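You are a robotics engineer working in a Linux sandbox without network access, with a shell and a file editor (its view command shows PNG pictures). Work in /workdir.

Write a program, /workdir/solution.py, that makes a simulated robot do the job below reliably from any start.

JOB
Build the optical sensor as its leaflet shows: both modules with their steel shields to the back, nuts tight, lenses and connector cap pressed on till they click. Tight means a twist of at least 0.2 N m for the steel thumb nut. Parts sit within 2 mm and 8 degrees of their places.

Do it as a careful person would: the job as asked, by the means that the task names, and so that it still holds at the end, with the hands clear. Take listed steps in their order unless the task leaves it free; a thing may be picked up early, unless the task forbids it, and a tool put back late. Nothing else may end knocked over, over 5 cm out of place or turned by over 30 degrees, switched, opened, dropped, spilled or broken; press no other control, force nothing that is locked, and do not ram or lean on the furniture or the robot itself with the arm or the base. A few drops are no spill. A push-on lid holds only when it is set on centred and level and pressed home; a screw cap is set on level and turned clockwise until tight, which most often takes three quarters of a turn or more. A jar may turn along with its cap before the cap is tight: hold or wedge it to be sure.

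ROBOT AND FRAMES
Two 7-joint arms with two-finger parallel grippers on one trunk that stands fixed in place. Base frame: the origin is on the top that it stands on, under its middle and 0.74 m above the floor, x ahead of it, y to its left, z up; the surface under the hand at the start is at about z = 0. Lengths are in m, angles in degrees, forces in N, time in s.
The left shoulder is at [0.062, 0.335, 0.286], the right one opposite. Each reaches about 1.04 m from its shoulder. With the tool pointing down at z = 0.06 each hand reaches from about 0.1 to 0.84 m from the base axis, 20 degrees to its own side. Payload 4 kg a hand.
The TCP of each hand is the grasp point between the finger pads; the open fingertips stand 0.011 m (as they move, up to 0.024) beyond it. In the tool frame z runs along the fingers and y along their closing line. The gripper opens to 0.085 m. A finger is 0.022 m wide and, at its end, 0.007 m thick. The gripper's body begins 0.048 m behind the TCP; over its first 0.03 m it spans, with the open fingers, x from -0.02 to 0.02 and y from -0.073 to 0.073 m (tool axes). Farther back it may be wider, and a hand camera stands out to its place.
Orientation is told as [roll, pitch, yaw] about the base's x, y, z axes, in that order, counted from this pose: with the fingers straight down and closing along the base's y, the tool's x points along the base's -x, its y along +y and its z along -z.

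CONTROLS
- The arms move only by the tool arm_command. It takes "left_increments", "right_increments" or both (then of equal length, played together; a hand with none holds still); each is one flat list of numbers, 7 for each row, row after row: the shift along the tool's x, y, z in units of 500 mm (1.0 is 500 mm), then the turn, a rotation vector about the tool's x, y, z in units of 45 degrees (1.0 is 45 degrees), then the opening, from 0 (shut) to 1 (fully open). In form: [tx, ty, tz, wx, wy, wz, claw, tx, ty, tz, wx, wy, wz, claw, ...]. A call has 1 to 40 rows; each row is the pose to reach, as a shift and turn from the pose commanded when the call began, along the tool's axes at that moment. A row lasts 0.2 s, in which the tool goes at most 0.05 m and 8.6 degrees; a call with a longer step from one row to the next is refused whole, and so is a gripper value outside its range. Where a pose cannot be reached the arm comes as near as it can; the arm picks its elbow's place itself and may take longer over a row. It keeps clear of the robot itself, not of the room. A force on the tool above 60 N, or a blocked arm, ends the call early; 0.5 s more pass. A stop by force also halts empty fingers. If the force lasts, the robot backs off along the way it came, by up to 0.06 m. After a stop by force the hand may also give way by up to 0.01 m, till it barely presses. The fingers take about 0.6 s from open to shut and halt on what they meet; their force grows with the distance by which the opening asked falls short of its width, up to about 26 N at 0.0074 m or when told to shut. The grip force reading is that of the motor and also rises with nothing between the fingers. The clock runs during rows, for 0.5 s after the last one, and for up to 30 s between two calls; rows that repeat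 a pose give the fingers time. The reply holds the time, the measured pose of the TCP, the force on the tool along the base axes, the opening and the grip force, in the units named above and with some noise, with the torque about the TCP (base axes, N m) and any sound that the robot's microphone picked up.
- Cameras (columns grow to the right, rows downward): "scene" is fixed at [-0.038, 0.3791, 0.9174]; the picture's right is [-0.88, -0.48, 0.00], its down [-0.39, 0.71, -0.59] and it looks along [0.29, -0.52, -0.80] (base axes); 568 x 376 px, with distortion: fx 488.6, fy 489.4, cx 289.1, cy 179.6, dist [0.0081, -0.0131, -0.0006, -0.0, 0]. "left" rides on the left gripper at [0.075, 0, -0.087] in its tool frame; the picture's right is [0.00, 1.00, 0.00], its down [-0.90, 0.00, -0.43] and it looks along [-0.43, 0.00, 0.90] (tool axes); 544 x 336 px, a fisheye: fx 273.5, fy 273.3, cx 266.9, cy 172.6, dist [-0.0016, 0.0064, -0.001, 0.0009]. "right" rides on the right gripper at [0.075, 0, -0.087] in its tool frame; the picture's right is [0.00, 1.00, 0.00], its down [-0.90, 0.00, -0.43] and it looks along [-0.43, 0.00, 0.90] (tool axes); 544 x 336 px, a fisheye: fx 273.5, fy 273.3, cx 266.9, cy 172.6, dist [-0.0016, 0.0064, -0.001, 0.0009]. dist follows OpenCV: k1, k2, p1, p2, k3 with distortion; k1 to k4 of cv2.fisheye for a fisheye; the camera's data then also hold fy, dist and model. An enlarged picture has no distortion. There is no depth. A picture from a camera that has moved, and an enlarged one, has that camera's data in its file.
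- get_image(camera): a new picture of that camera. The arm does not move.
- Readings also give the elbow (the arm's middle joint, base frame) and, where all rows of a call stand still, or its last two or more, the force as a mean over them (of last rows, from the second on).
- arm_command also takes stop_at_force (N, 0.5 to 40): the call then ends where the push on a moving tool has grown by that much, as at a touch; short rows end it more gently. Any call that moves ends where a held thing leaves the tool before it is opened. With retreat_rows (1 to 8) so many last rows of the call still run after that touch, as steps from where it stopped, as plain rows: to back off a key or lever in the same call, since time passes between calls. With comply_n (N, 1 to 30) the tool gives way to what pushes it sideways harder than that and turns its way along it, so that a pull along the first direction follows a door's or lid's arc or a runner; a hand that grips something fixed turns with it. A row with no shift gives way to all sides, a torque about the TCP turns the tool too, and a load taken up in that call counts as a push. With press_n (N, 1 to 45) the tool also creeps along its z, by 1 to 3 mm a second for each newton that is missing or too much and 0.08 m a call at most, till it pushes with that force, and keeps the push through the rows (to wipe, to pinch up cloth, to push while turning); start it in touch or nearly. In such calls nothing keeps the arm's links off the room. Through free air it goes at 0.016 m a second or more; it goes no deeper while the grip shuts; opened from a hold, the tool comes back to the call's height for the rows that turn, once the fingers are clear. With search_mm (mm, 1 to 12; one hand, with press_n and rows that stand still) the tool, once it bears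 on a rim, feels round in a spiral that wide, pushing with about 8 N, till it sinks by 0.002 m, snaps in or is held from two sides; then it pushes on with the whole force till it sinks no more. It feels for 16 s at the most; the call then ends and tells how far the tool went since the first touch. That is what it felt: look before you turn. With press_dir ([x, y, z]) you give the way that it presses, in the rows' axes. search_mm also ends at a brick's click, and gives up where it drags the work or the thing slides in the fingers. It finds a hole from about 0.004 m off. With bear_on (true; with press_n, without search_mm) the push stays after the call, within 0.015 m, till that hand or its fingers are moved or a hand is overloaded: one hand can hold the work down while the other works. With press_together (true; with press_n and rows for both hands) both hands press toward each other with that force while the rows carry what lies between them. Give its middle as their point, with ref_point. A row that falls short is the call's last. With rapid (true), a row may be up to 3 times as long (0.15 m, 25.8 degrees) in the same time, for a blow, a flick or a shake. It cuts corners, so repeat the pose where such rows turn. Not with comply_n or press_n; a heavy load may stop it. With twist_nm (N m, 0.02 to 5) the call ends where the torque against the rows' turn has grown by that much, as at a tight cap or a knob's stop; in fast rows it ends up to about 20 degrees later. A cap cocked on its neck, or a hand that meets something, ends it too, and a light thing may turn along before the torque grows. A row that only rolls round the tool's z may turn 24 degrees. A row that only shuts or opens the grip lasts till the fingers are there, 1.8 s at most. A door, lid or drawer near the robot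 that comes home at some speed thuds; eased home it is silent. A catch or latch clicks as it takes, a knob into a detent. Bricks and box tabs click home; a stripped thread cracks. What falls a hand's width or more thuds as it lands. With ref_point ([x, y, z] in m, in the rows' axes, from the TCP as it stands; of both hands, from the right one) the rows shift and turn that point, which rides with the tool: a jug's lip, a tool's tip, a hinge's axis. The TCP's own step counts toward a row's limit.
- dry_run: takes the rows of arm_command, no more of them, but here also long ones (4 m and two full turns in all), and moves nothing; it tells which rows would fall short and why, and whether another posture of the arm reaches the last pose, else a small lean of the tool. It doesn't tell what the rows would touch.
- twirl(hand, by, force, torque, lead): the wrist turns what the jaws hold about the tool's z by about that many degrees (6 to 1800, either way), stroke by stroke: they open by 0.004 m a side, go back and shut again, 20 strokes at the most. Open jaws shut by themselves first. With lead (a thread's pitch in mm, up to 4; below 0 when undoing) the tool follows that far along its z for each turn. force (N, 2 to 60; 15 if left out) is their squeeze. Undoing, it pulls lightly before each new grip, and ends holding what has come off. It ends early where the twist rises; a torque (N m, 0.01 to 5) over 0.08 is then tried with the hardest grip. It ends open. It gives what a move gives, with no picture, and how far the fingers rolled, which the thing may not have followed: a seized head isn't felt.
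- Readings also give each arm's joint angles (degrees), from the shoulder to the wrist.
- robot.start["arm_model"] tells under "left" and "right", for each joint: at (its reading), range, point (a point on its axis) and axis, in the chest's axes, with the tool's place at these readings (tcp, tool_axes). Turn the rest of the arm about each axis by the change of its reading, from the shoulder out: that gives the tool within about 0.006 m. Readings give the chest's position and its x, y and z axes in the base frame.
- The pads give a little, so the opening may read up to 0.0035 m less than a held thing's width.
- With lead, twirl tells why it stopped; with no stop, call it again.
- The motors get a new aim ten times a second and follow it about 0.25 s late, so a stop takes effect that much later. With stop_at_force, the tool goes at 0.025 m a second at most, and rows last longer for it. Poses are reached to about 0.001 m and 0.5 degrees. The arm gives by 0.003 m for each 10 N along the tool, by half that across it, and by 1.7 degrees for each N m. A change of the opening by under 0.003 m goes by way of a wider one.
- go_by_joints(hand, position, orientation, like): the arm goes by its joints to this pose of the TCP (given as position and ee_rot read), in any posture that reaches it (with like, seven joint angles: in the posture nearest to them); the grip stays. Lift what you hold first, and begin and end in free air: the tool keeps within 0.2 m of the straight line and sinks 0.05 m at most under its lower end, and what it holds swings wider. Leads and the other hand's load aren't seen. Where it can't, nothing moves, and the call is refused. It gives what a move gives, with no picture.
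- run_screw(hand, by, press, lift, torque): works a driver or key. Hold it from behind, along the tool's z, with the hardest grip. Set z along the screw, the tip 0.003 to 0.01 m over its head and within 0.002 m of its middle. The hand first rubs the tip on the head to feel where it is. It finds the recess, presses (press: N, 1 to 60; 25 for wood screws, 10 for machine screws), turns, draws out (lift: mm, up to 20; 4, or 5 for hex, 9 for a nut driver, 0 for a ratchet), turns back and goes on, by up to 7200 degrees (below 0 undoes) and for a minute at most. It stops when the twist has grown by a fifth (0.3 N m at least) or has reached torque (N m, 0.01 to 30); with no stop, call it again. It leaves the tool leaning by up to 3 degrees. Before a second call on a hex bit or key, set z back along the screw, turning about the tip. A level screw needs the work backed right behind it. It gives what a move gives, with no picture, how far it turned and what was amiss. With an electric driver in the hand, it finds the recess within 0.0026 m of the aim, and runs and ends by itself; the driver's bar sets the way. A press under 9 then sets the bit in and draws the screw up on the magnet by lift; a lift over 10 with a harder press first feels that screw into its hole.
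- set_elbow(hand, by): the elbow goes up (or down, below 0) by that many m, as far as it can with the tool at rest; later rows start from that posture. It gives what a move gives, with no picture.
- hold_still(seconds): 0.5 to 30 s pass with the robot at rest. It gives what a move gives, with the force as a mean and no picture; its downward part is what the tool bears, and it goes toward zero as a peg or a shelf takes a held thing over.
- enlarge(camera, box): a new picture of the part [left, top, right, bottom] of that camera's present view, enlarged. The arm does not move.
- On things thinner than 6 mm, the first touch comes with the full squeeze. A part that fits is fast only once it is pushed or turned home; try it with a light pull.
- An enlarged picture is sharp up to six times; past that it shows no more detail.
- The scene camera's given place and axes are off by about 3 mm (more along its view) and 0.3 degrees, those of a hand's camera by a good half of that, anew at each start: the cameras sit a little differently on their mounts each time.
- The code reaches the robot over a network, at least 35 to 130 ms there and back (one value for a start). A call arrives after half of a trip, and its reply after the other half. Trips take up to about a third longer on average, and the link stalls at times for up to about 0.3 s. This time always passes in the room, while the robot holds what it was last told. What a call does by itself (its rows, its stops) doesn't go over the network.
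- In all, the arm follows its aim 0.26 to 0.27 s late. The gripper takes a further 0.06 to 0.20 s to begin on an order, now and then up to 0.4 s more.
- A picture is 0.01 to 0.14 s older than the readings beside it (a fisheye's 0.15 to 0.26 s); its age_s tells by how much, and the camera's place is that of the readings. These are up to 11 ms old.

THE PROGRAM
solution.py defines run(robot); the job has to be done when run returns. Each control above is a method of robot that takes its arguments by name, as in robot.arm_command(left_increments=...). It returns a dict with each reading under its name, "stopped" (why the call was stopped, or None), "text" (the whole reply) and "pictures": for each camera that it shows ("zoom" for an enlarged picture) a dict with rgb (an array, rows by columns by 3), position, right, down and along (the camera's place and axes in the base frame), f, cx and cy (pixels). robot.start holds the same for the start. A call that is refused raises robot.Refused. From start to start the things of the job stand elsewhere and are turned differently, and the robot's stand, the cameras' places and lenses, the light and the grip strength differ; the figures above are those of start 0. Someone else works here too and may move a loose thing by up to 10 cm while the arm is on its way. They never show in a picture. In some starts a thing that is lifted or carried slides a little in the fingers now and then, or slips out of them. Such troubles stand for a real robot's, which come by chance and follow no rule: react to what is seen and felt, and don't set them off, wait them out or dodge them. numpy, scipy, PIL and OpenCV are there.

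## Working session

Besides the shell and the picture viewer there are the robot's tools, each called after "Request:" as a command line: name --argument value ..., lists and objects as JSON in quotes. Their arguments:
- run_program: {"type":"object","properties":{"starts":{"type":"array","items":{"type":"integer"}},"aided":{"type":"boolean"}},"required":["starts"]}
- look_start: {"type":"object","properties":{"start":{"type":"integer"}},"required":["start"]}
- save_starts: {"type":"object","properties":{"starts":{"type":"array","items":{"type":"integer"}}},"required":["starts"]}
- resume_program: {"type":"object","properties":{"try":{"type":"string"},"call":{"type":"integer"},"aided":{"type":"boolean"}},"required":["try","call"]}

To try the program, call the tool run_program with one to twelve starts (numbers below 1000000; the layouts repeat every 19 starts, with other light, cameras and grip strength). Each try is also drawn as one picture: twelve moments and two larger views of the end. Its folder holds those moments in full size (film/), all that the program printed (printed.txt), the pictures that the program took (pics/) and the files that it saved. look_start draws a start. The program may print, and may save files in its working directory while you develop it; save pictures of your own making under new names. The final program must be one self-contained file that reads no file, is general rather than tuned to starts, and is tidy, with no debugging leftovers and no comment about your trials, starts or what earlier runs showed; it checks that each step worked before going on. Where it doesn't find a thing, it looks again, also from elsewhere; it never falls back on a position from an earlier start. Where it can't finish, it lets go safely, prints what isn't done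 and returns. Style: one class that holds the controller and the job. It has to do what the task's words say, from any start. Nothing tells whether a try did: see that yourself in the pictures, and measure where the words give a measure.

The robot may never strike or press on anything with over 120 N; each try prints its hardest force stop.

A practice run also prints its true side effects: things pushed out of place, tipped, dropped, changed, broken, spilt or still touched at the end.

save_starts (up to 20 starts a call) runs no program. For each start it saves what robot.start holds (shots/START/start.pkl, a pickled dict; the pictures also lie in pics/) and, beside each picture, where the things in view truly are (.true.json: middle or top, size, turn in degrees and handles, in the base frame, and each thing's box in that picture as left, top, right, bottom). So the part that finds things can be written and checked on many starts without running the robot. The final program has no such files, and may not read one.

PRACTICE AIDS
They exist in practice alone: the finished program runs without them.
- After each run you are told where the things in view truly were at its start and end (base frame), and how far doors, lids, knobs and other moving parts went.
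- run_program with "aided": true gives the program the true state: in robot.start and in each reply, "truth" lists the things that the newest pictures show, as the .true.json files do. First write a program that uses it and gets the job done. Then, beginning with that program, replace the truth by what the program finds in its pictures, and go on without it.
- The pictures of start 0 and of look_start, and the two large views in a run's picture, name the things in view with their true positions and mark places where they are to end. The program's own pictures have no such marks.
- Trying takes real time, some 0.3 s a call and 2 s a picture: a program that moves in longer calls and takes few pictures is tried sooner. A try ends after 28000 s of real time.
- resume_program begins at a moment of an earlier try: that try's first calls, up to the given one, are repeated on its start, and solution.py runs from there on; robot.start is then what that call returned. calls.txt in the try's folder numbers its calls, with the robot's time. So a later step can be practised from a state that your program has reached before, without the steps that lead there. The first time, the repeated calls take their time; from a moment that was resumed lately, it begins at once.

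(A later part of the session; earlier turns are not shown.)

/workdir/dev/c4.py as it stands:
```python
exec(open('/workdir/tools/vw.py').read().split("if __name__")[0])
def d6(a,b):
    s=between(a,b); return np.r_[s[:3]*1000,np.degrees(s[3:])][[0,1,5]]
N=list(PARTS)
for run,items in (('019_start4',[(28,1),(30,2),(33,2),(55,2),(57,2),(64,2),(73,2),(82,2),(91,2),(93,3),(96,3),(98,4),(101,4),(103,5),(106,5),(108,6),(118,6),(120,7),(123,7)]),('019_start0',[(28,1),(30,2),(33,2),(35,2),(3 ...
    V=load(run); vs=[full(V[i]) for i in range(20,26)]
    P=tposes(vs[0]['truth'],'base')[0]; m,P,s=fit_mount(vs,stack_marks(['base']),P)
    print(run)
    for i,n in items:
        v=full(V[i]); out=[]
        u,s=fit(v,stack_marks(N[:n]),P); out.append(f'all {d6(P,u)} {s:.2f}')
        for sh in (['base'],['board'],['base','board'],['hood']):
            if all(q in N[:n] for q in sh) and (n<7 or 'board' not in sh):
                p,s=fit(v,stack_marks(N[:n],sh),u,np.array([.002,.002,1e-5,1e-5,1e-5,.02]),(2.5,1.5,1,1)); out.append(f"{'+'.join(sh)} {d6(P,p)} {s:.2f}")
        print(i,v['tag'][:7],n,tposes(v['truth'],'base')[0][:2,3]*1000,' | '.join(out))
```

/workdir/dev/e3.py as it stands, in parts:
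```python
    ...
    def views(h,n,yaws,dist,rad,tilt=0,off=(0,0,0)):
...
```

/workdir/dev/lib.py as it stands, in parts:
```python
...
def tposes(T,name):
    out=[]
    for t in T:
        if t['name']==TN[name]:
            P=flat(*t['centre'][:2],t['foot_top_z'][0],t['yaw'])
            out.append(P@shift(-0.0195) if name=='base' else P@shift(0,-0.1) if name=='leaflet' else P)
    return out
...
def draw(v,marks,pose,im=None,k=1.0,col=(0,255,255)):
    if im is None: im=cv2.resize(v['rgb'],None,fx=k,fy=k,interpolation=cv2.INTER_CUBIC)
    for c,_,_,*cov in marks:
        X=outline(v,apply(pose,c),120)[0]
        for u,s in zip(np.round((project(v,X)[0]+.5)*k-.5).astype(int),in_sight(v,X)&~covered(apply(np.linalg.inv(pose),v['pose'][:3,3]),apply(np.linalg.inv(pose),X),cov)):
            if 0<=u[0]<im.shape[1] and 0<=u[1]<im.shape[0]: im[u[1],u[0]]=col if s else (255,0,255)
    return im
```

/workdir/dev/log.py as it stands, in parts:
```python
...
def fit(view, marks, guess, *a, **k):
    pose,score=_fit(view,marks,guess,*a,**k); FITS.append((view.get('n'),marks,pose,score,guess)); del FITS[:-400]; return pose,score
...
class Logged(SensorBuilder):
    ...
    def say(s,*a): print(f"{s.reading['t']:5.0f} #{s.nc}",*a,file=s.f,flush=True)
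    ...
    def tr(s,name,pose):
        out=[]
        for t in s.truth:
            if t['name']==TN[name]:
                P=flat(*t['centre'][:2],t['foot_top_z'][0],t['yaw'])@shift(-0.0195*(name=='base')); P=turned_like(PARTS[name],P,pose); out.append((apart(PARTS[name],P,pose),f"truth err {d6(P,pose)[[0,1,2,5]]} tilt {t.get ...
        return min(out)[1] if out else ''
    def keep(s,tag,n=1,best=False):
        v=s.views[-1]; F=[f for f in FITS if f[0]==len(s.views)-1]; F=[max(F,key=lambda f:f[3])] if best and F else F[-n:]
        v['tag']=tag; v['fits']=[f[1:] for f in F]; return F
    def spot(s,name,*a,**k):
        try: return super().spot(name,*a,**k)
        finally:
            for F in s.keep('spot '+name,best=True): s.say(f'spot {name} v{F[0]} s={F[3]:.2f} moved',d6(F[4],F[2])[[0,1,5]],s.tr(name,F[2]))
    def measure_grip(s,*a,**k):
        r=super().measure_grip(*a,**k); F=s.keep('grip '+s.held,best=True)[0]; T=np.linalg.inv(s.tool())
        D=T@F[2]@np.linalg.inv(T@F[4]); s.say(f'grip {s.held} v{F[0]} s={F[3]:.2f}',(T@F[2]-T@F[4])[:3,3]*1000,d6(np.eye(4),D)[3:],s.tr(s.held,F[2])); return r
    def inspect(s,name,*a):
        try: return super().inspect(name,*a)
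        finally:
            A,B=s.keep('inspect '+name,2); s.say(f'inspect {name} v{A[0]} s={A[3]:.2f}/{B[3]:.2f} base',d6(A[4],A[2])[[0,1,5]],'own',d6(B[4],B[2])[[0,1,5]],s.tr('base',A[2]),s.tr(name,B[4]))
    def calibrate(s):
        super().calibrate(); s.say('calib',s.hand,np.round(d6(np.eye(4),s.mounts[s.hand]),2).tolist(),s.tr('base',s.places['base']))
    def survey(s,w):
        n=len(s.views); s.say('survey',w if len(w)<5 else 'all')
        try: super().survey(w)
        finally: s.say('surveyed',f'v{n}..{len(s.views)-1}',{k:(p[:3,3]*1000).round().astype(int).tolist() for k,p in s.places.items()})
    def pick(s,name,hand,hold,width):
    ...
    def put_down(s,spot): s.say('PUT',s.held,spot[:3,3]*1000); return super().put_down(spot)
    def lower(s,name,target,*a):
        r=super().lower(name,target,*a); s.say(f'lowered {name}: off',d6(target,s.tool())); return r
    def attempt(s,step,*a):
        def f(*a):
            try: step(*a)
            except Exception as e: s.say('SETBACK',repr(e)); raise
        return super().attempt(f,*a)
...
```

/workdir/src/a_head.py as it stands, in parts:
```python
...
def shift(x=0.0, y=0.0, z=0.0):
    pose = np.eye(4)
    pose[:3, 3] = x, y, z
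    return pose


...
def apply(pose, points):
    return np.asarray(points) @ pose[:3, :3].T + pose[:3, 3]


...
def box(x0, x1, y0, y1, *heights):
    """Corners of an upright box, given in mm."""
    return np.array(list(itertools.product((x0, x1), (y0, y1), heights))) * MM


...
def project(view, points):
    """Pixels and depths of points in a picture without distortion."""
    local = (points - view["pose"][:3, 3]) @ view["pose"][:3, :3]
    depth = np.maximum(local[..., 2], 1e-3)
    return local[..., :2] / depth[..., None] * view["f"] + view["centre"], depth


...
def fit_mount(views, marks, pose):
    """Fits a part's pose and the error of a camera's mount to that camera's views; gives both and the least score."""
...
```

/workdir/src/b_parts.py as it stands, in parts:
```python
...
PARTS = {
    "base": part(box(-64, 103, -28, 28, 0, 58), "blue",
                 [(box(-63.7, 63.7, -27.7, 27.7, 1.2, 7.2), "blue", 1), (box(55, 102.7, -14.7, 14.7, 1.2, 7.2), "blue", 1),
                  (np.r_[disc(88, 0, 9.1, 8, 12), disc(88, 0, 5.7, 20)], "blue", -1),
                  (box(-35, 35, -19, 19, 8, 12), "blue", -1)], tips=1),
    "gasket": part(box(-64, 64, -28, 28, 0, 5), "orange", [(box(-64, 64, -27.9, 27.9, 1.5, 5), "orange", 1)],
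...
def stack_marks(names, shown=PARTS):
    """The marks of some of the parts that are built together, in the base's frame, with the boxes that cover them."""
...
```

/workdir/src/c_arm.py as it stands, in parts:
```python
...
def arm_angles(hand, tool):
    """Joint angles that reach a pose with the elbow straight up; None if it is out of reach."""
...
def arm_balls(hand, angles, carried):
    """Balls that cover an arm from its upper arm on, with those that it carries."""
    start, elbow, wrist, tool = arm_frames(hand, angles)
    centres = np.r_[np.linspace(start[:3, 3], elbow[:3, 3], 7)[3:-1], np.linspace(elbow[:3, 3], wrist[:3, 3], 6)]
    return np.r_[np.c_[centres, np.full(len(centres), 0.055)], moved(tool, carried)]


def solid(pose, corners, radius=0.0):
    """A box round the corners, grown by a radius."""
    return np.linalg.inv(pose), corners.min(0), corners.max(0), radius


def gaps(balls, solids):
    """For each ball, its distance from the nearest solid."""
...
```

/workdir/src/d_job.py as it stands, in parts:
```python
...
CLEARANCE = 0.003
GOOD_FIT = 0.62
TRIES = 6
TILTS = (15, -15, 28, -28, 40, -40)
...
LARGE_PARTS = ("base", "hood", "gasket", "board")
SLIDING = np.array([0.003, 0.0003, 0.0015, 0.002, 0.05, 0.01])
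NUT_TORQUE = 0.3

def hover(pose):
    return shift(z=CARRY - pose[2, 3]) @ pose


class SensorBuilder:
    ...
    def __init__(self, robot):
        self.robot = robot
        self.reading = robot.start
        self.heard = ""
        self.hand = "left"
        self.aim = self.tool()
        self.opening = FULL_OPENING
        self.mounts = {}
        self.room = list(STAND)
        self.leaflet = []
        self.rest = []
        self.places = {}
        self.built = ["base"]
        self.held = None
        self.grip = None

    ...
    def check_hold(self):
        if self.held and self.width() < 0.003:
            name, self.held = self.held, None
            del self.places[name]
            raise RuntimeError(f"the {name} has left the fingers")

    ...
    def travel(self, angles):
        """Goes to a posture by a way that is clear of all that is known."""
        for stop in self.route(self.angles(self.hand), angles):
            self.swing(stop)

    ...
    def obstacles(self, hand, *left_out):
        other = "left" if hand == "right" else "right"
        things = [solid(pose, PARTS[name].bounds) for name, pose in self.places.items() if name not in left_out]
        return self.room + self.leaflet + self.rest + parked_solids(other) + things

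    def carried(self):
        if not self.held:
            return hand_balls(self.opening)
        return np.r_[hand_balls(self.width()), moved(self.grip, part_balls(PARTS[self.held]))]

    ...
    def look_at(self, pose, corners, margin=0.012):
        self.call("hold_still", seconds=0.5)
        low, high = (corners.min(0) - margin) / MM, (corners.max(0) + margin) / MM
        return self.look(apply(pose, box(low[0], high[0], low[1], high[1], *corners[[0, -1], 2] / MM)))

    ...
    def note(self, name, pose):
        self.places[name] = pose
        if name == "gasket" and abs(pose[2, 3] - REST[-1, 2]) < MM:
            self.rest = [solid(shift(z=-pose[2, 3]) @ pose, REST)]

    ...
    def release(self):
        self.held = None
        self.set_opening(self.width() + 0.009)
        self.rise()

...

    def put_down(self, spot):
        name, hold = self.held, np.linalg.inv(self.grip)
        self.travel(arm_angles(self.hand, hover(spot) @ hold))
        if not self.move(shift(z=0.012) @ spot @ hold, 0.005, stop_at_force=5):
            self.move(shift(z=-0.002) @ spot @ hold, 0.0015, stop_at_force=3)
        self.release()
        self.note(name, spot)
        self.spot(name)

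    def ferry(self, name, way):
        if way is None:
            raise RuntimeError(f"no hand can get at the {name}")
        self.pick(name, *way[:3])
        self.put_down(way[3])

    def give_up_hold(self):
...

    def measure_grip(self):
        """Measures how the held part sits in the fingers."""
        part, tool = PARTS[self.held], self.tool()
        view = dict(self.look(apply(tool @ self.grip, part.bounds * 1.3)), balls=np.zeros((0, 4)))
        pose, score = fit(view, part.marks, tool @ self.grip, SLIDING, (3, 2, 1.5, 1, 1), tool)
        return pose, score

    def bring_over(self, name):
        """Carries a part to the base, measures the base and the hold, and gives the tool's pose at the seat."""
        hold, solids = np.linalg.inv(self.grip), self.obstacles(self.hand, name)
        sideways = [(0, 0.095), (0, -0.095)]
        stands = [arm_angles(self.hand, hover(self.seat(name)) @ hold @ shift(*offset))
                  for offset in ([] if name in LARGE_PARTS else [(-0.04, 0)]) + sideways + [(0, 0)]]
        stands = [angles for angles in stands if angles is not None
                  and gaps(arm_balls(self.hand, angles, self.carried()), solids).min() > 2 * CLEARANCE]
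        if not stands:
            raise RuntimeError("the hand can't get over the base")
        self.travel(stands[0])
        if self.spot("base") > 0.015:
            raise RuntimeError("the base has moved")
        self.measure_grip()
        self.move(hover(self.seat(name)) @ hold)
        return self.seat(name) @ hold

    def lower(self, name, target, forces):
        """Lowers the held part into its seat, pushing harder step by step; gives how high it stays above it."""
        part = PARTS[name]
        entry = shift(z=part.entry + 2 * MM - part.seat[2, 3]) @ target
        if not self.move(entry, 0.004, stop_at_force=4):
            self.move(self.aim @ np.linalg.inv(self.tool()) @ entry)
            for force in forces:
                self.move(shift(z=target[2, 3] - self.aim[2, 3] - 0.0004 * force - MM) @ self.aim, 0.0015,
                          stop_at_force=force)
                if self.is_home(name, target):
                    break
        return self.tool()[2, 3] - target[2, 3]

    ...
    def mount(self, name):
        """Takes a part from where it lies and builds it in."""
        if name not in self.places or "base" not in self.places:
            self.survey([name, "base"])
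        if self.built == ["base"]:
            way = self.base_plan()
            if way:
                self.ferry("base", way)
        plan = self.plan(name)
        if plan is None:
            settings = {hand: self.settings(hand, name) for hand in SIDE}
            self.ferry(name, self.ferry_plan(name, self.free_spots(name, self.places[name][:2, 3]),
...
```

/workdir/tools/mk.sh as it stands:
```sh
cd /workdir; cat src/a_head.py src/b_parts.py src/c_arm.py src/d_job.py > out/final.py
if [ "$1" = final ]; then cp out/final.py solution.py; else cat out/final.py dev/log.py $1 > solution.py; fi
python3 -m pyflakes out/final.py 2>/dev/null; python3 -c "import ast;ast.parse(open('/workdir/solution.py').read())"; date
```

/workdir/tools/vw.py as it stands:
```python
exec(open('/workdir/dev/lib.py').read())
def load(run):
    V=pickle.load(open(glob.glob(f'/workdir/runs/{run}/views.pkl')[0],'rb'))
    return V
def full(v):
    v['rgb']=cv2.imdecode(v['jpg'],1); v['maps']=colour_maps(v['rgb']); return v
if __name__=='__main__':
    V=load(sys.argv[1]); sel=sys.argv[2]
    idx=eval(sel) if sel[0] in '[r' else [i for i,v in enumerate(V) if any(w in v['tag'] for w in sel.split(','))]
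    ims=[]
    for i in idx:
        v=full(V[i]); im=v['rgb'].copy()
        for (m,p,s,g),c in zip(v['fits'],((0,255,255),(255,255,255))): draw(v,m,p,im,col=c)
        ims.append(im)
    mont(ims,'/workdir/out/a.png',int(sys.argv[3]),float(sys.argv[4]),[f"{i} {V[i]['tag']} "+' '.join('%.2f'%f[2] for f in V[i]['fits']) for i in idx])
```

```bash
cd /workdir; cat > dev/c5.py <<'EOF'
exec(open('/workdir/tools/vw.py').read().split("if __name__")[0])
N=list(PARTS)
V=load('019_start4'); vs=[full(V[i]) for i in range(20,26)]
P=tposes(vs[0]['truth'],'base')[0]; m,P,s=fit_mount(vs,stack_marks(['base']),P)
ims=[]
for i,n in ((28,1),(55,2),(93,3)):
    v=full(V[i]); k=3
    im=cv2.resize(np.uint8(np.clip(v['rgb']*1.6,0,255)),None,fx=k,fy=k,interpolation=cv2.INTER_CUBIC)
    draw(v,stack_marks(N[:n],['base']),P,im,k)
    u=project(v,apply(P,box(-64,103,-28,28,0,12)))[0]*k; a=np.maximum(u.min(0)-25,0).astype(int); b=(u.max(0)+25).astype(int)
    ims.append(im[a[1]:b[1],a[0]:b[0]])
H=max(i.shape[0] for i in ims)
cv2.imwrite('out/a.png',np.hstack([np.pad(i,((0,H-i.shape[0]),(0,4),(0,0))) for i in ims])[...,::-1])
EOF
python3 dev/c5.py
```

```text
(no output)
```

View /workdir/out/a.png

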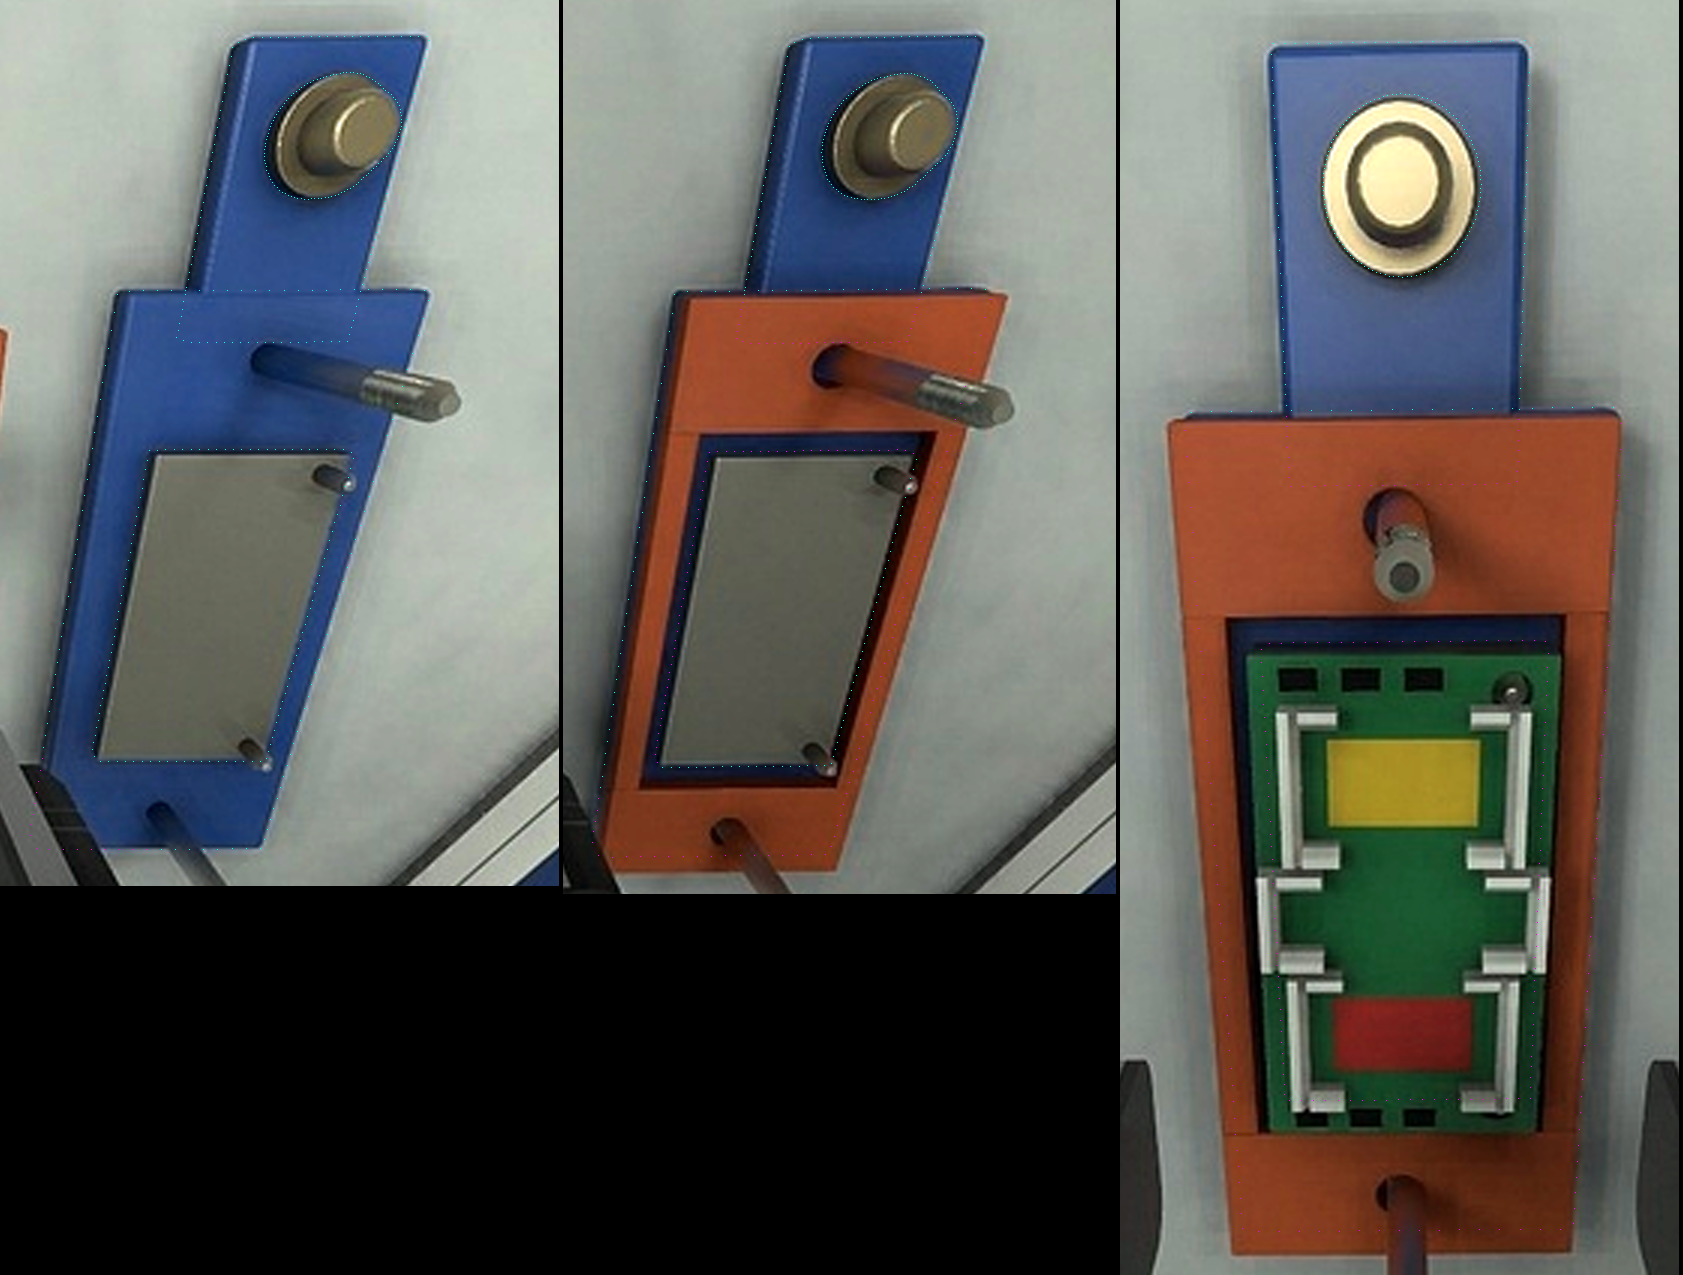

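```bash
cd /workdir; cat > tools/ed.py <<'EOF'
def sub(p,old,new,count=1):
    p='/workdir/'+p; s=open(p).read(); assert s.count(old)==count,(s.count(old),old); open(p,'w').write(s.replace(old,new))
def between(p,a,b,new):
    p='/workdir/'+p; s=open(p).read(); assert s.count(a)==1,(a,s.count(a)); i=s.index(a); j=s.index(b,i+len(a)); open(p,'w').write(s[:i]+new+s[j:])
EOF
python3 - <<'EOF'
import sys; sys.path.insert(0,'/workdir/tools')
from ed import *
J='src/d_job.py'; B='src/b_parts.py'
sub(B,'''(box(-35, 35, -19, 19, 8, 12), "blue", -1)], tips=1),''','''(box(-35, 35, -19, 19, 12), "light", 1)], tips=1),''')
sub(J,'''SLIDING = np.array([0.003, 0.0003, 0.0015, 0.002, 0.05, 0.01])
''','''SLIDING = np.array([0.004, 0.001, 0.002, 0.005, 0.1, 0.01])
SEATED = np.array([0.0015, 0.0015, 1e-5, 1e-5, 1e-5, 0.01])
''')
sub(J,'''        self.places = {}
''','''        self.places = {}
        self.lost = set()
''')
sub(J,'''            del self.places[name]
            raise RuntimeError(f"the {name} has left''','''            self.lost.add(name)
            raise RuntimeError(f"the {name} has left''')
sub(J,'''            del self.places[name]
            raise RuntimeError(f"the {name} isn't''','''            self.lost.add(name)
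            raise RuntimeError(f"the {name} isn't''')
sub(J,'''        self.places[name] = pose
        if name == "gasket"''','''        self.places[name] = pose
        self.lost.discard(name)
        if name == "gasket"''')
sub(J,'''        if name not in self.places or "base" not in self.places:
''','''        if self.lost & {name, "base"}:
''')
between(J,'    def put_down(self, spot):','    def ferry(self','''    def put_down(self, spot):
        name = self.held
        self.travel(arm_angles(self.hand, hover(spot) @ np.linalg.inv(self.grip)))
        self.measure_grip()
        target = spot @ np.linalg.inv(self.grip)
        if not self.move(shift(z=0.012) @ target, 0.005, stop_at_force=5):
            self.move(shift(z=-0.003) @ target, 0.0015, stop_at_force=3)
        if self.tool()[2, 3] > target[2, 3] + 0.007:
            self.room.append(solid(spot, PARTS[name].bounds))
            raise RuntimeError(f"something is in the way of the {name}")
        self.release()
        self.note(name, spot)
        self.spot(name)

''')
between(J,'    def measure_grip(self):','    def lower(self','''    def measure_grip(self):
        """Measures how the held part sits in the fingers now; tells whether it shows there."""
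        part, tool = PARTS[self.held], self.tool()
        view = dict(self.look_at(tool @ self.grip, part.bounds, 0.006), balls=np.zeros((0, 4)))
        tool = self.tool()
        pose, score = fit(view, part.marks, tool @ self.grip, SLIDING, (5, 4, 3, 2, 1.5, 1, 1), tool)
        if score > 0.5:
            self.grip = np.linalg.inv(tool) @ pose
        return score > 0.5

    def measure_seat(self, name):
        """A part's seat, as the parts right round it show it; the gasket lies too loosely to tell."""
        view = self.look_at(self.seat(name), PARTS[name].bounds, 0.012 if name in LARGE_PARTS else 0.02)
        marks = stack_marks(self.built, [other for other in self.built if other != "gasket"])
        return fit(view, marks, self.places["base"], SEATED, (2.5, 1.5, 1, 1), self.seat(name))[0] @ PARTS[name].seat

    def bring_over(self, name):
        """Carries a part to the base, measures its seat and the hold, and gives the tool's pose at the seat."""
        hold, solids = np.linalg.inv(self.grip), self.obstacles(self.hand, name)
        ahead = {"gasket": [], "hood": [], "board": [(-0.055, 0)]}.get(name, [(-0.04, 0)])
        stands = [arm_angles(self.hand, hover(self.seat(name)) @ hold @ shift(*offset))
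                  for offset in ahead + [(0, 0.095), (0, -0.095), (0, 0)]]
        stands = [angles for angles in stands if angles is not None
                  and gaps(arm_balls(self.hand, angles, self.carried()), solids).min() > 2 * CLEARANCE]
        if not stands:
            raise RuntimeError("the hand can't get over the base")
        self.travel(stands[0])
        if self.spot("base") > 0.015:
            raise RuntimeError("the base has moved")
        seat = self.measure_seat(name)
        self.move(hover(seat) @ hold)
        if not self.measure_grip() or self.grip[2, 2] > -np.cos(np.radians(12)):
            raise RuntimeError(f"the {name} has slid too far in the fingers")
        return seat @ np.linalg.inv(self.grip)

''')
L='dev/log.py'
between(L,"    def measure_grip(s","    def inspect(s",'''    def measure_grip(s,*a,**k):
        r=super().measure_grip(*a,**k); F=s.keep('grip '+s.held,best=True)[0]; T=np.linalg.inv(s.tool())
        D=T@F[2]@np.linalg.inv(T@F[4]); s.say(f'grip {s.held} v{F[0]} s={F[3]:.2f}',(T@F[2]-T@F[4])[:3,3]*1000,d6(np.eye(4),D)[3:],s.tr(s.held,F[2])); return r
    def measure_seat(s,name):
        r=super().measure_seat(name); F=s.keep('seat '+name)[0]; s.say(f'seat {name} v{F[0]} s={F[3]:.2f} moved',d6(s.seat(name),r)[[0,1,5]],s.tr('base',F[2])); return r
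    def move(s,*a,**k):
        r=super().move(*a,**k)
        if not r: s.say('   . aim err',d6(s.aim,s.tool()))
        return r
''')
sub(L,'''f"truth err {d6(P,pose)[[0,1,2,5]]} tilt {t.get('tilt')}"''','''f"T{d6(P,pose)[[0,1,2,5]]} tilt {t.get('tilt')}"''')
sub(L,'''            except Exception as e: s.say('SETBACK',repr(e)); raise''','''            except Exception as e: s.say('SETBACK',repr(e)); raise''')
sub(L,'''        finally: s.say('surveyed',f'v{n}..{len(s.views)-1}',{k:(p[:3,3]*1000).round().astype(int).tolist() for k,p in s.places.items()})''','''        finally: s.say('surveyed',f'v{n}..{len(s.views)-1}','lost',s.lost,[(t['name'],t['centre'],t['tilt']) for t in {q['name']+str(q['centre'][0])[:4]:q for v in s.views[n:] for q in v['truth']}.values() if t['tilt']>8])''')
EOF
sed -i 's/^TRIES = 6/TRIES = 3/' src/d_job.py
python3 dev/c4.py | cut -c1-150 | head -12; sh tools/mk.sh
```

```text
019_start4
28 spot ba 1 [ 438.45 -193.06] all [-0.09  0.42 -0.15] 0.83 | base [-0.1   0.42 -0.15] 0.82
30 inspect 2 [ 438.45 -193.06] all [-0.34  0.51 -0.24] 0.92 | base [-0.34  0.1   0.02] 0.92
33 spot ba 2 [ 438.45 -193.06] all [-0.62  0.45 -0.1 ] 0.80 | base [-0.33  0.18 -0.04] 0.78
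55 spot ba 2 [ 438.45 -193.06] all [-0.14  0.85 -0.43] 0.84 | base [-0.12  0.46 -0.17] 0.82
57 spot ba 2 [ 438.45 -193.06] all [-0.12  1.02 -0.38] 0.82 | base [-0.1   0.66 -0.14] 0.81
64 spot ba 2 [ 438.45 -193.06] all [-0.22  1.18 -0.37] 0.81 | base [-0.22  0.8  -0.12] 0.80
73 spot ba 2 [ 438.45 -193.06] all [-0.04  1.01 -0.4 ] 0.79 | base [-0.05  0.61 -0.12] 0.81
82 spot ba 2 [ 438.45 -193.06] all [-0.2   0.88 -0.39] 0.84 | base [-0.18  0.51 -0.14] 0.83
91 spot ba 2 [ 438.45 -193.06] all [-0.01  0.65 -0.36] 0.83 | base [ 0.01  0.26 -0.1 ] 0.80
93 inspect 3 [ 438.45 -193.06] all [-0.09  0.72 -0.28] 0.86 | base [-0.38  0.32 -0.01] 0.90 | board [ 0.03  0.58 -0.64] 0.90 | base+board [-0.09  0.58
96 spot ba 3 [ 438.45 -193.06] all [-0.16  0.33 -0.42] 0.89 | base [-0.16  0.33 -0.42] 0.00 | board [-0.15  0.22 -0.4 ] 0.93 | base+board [-0.15  0.22
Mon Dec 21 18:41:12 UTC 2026
```

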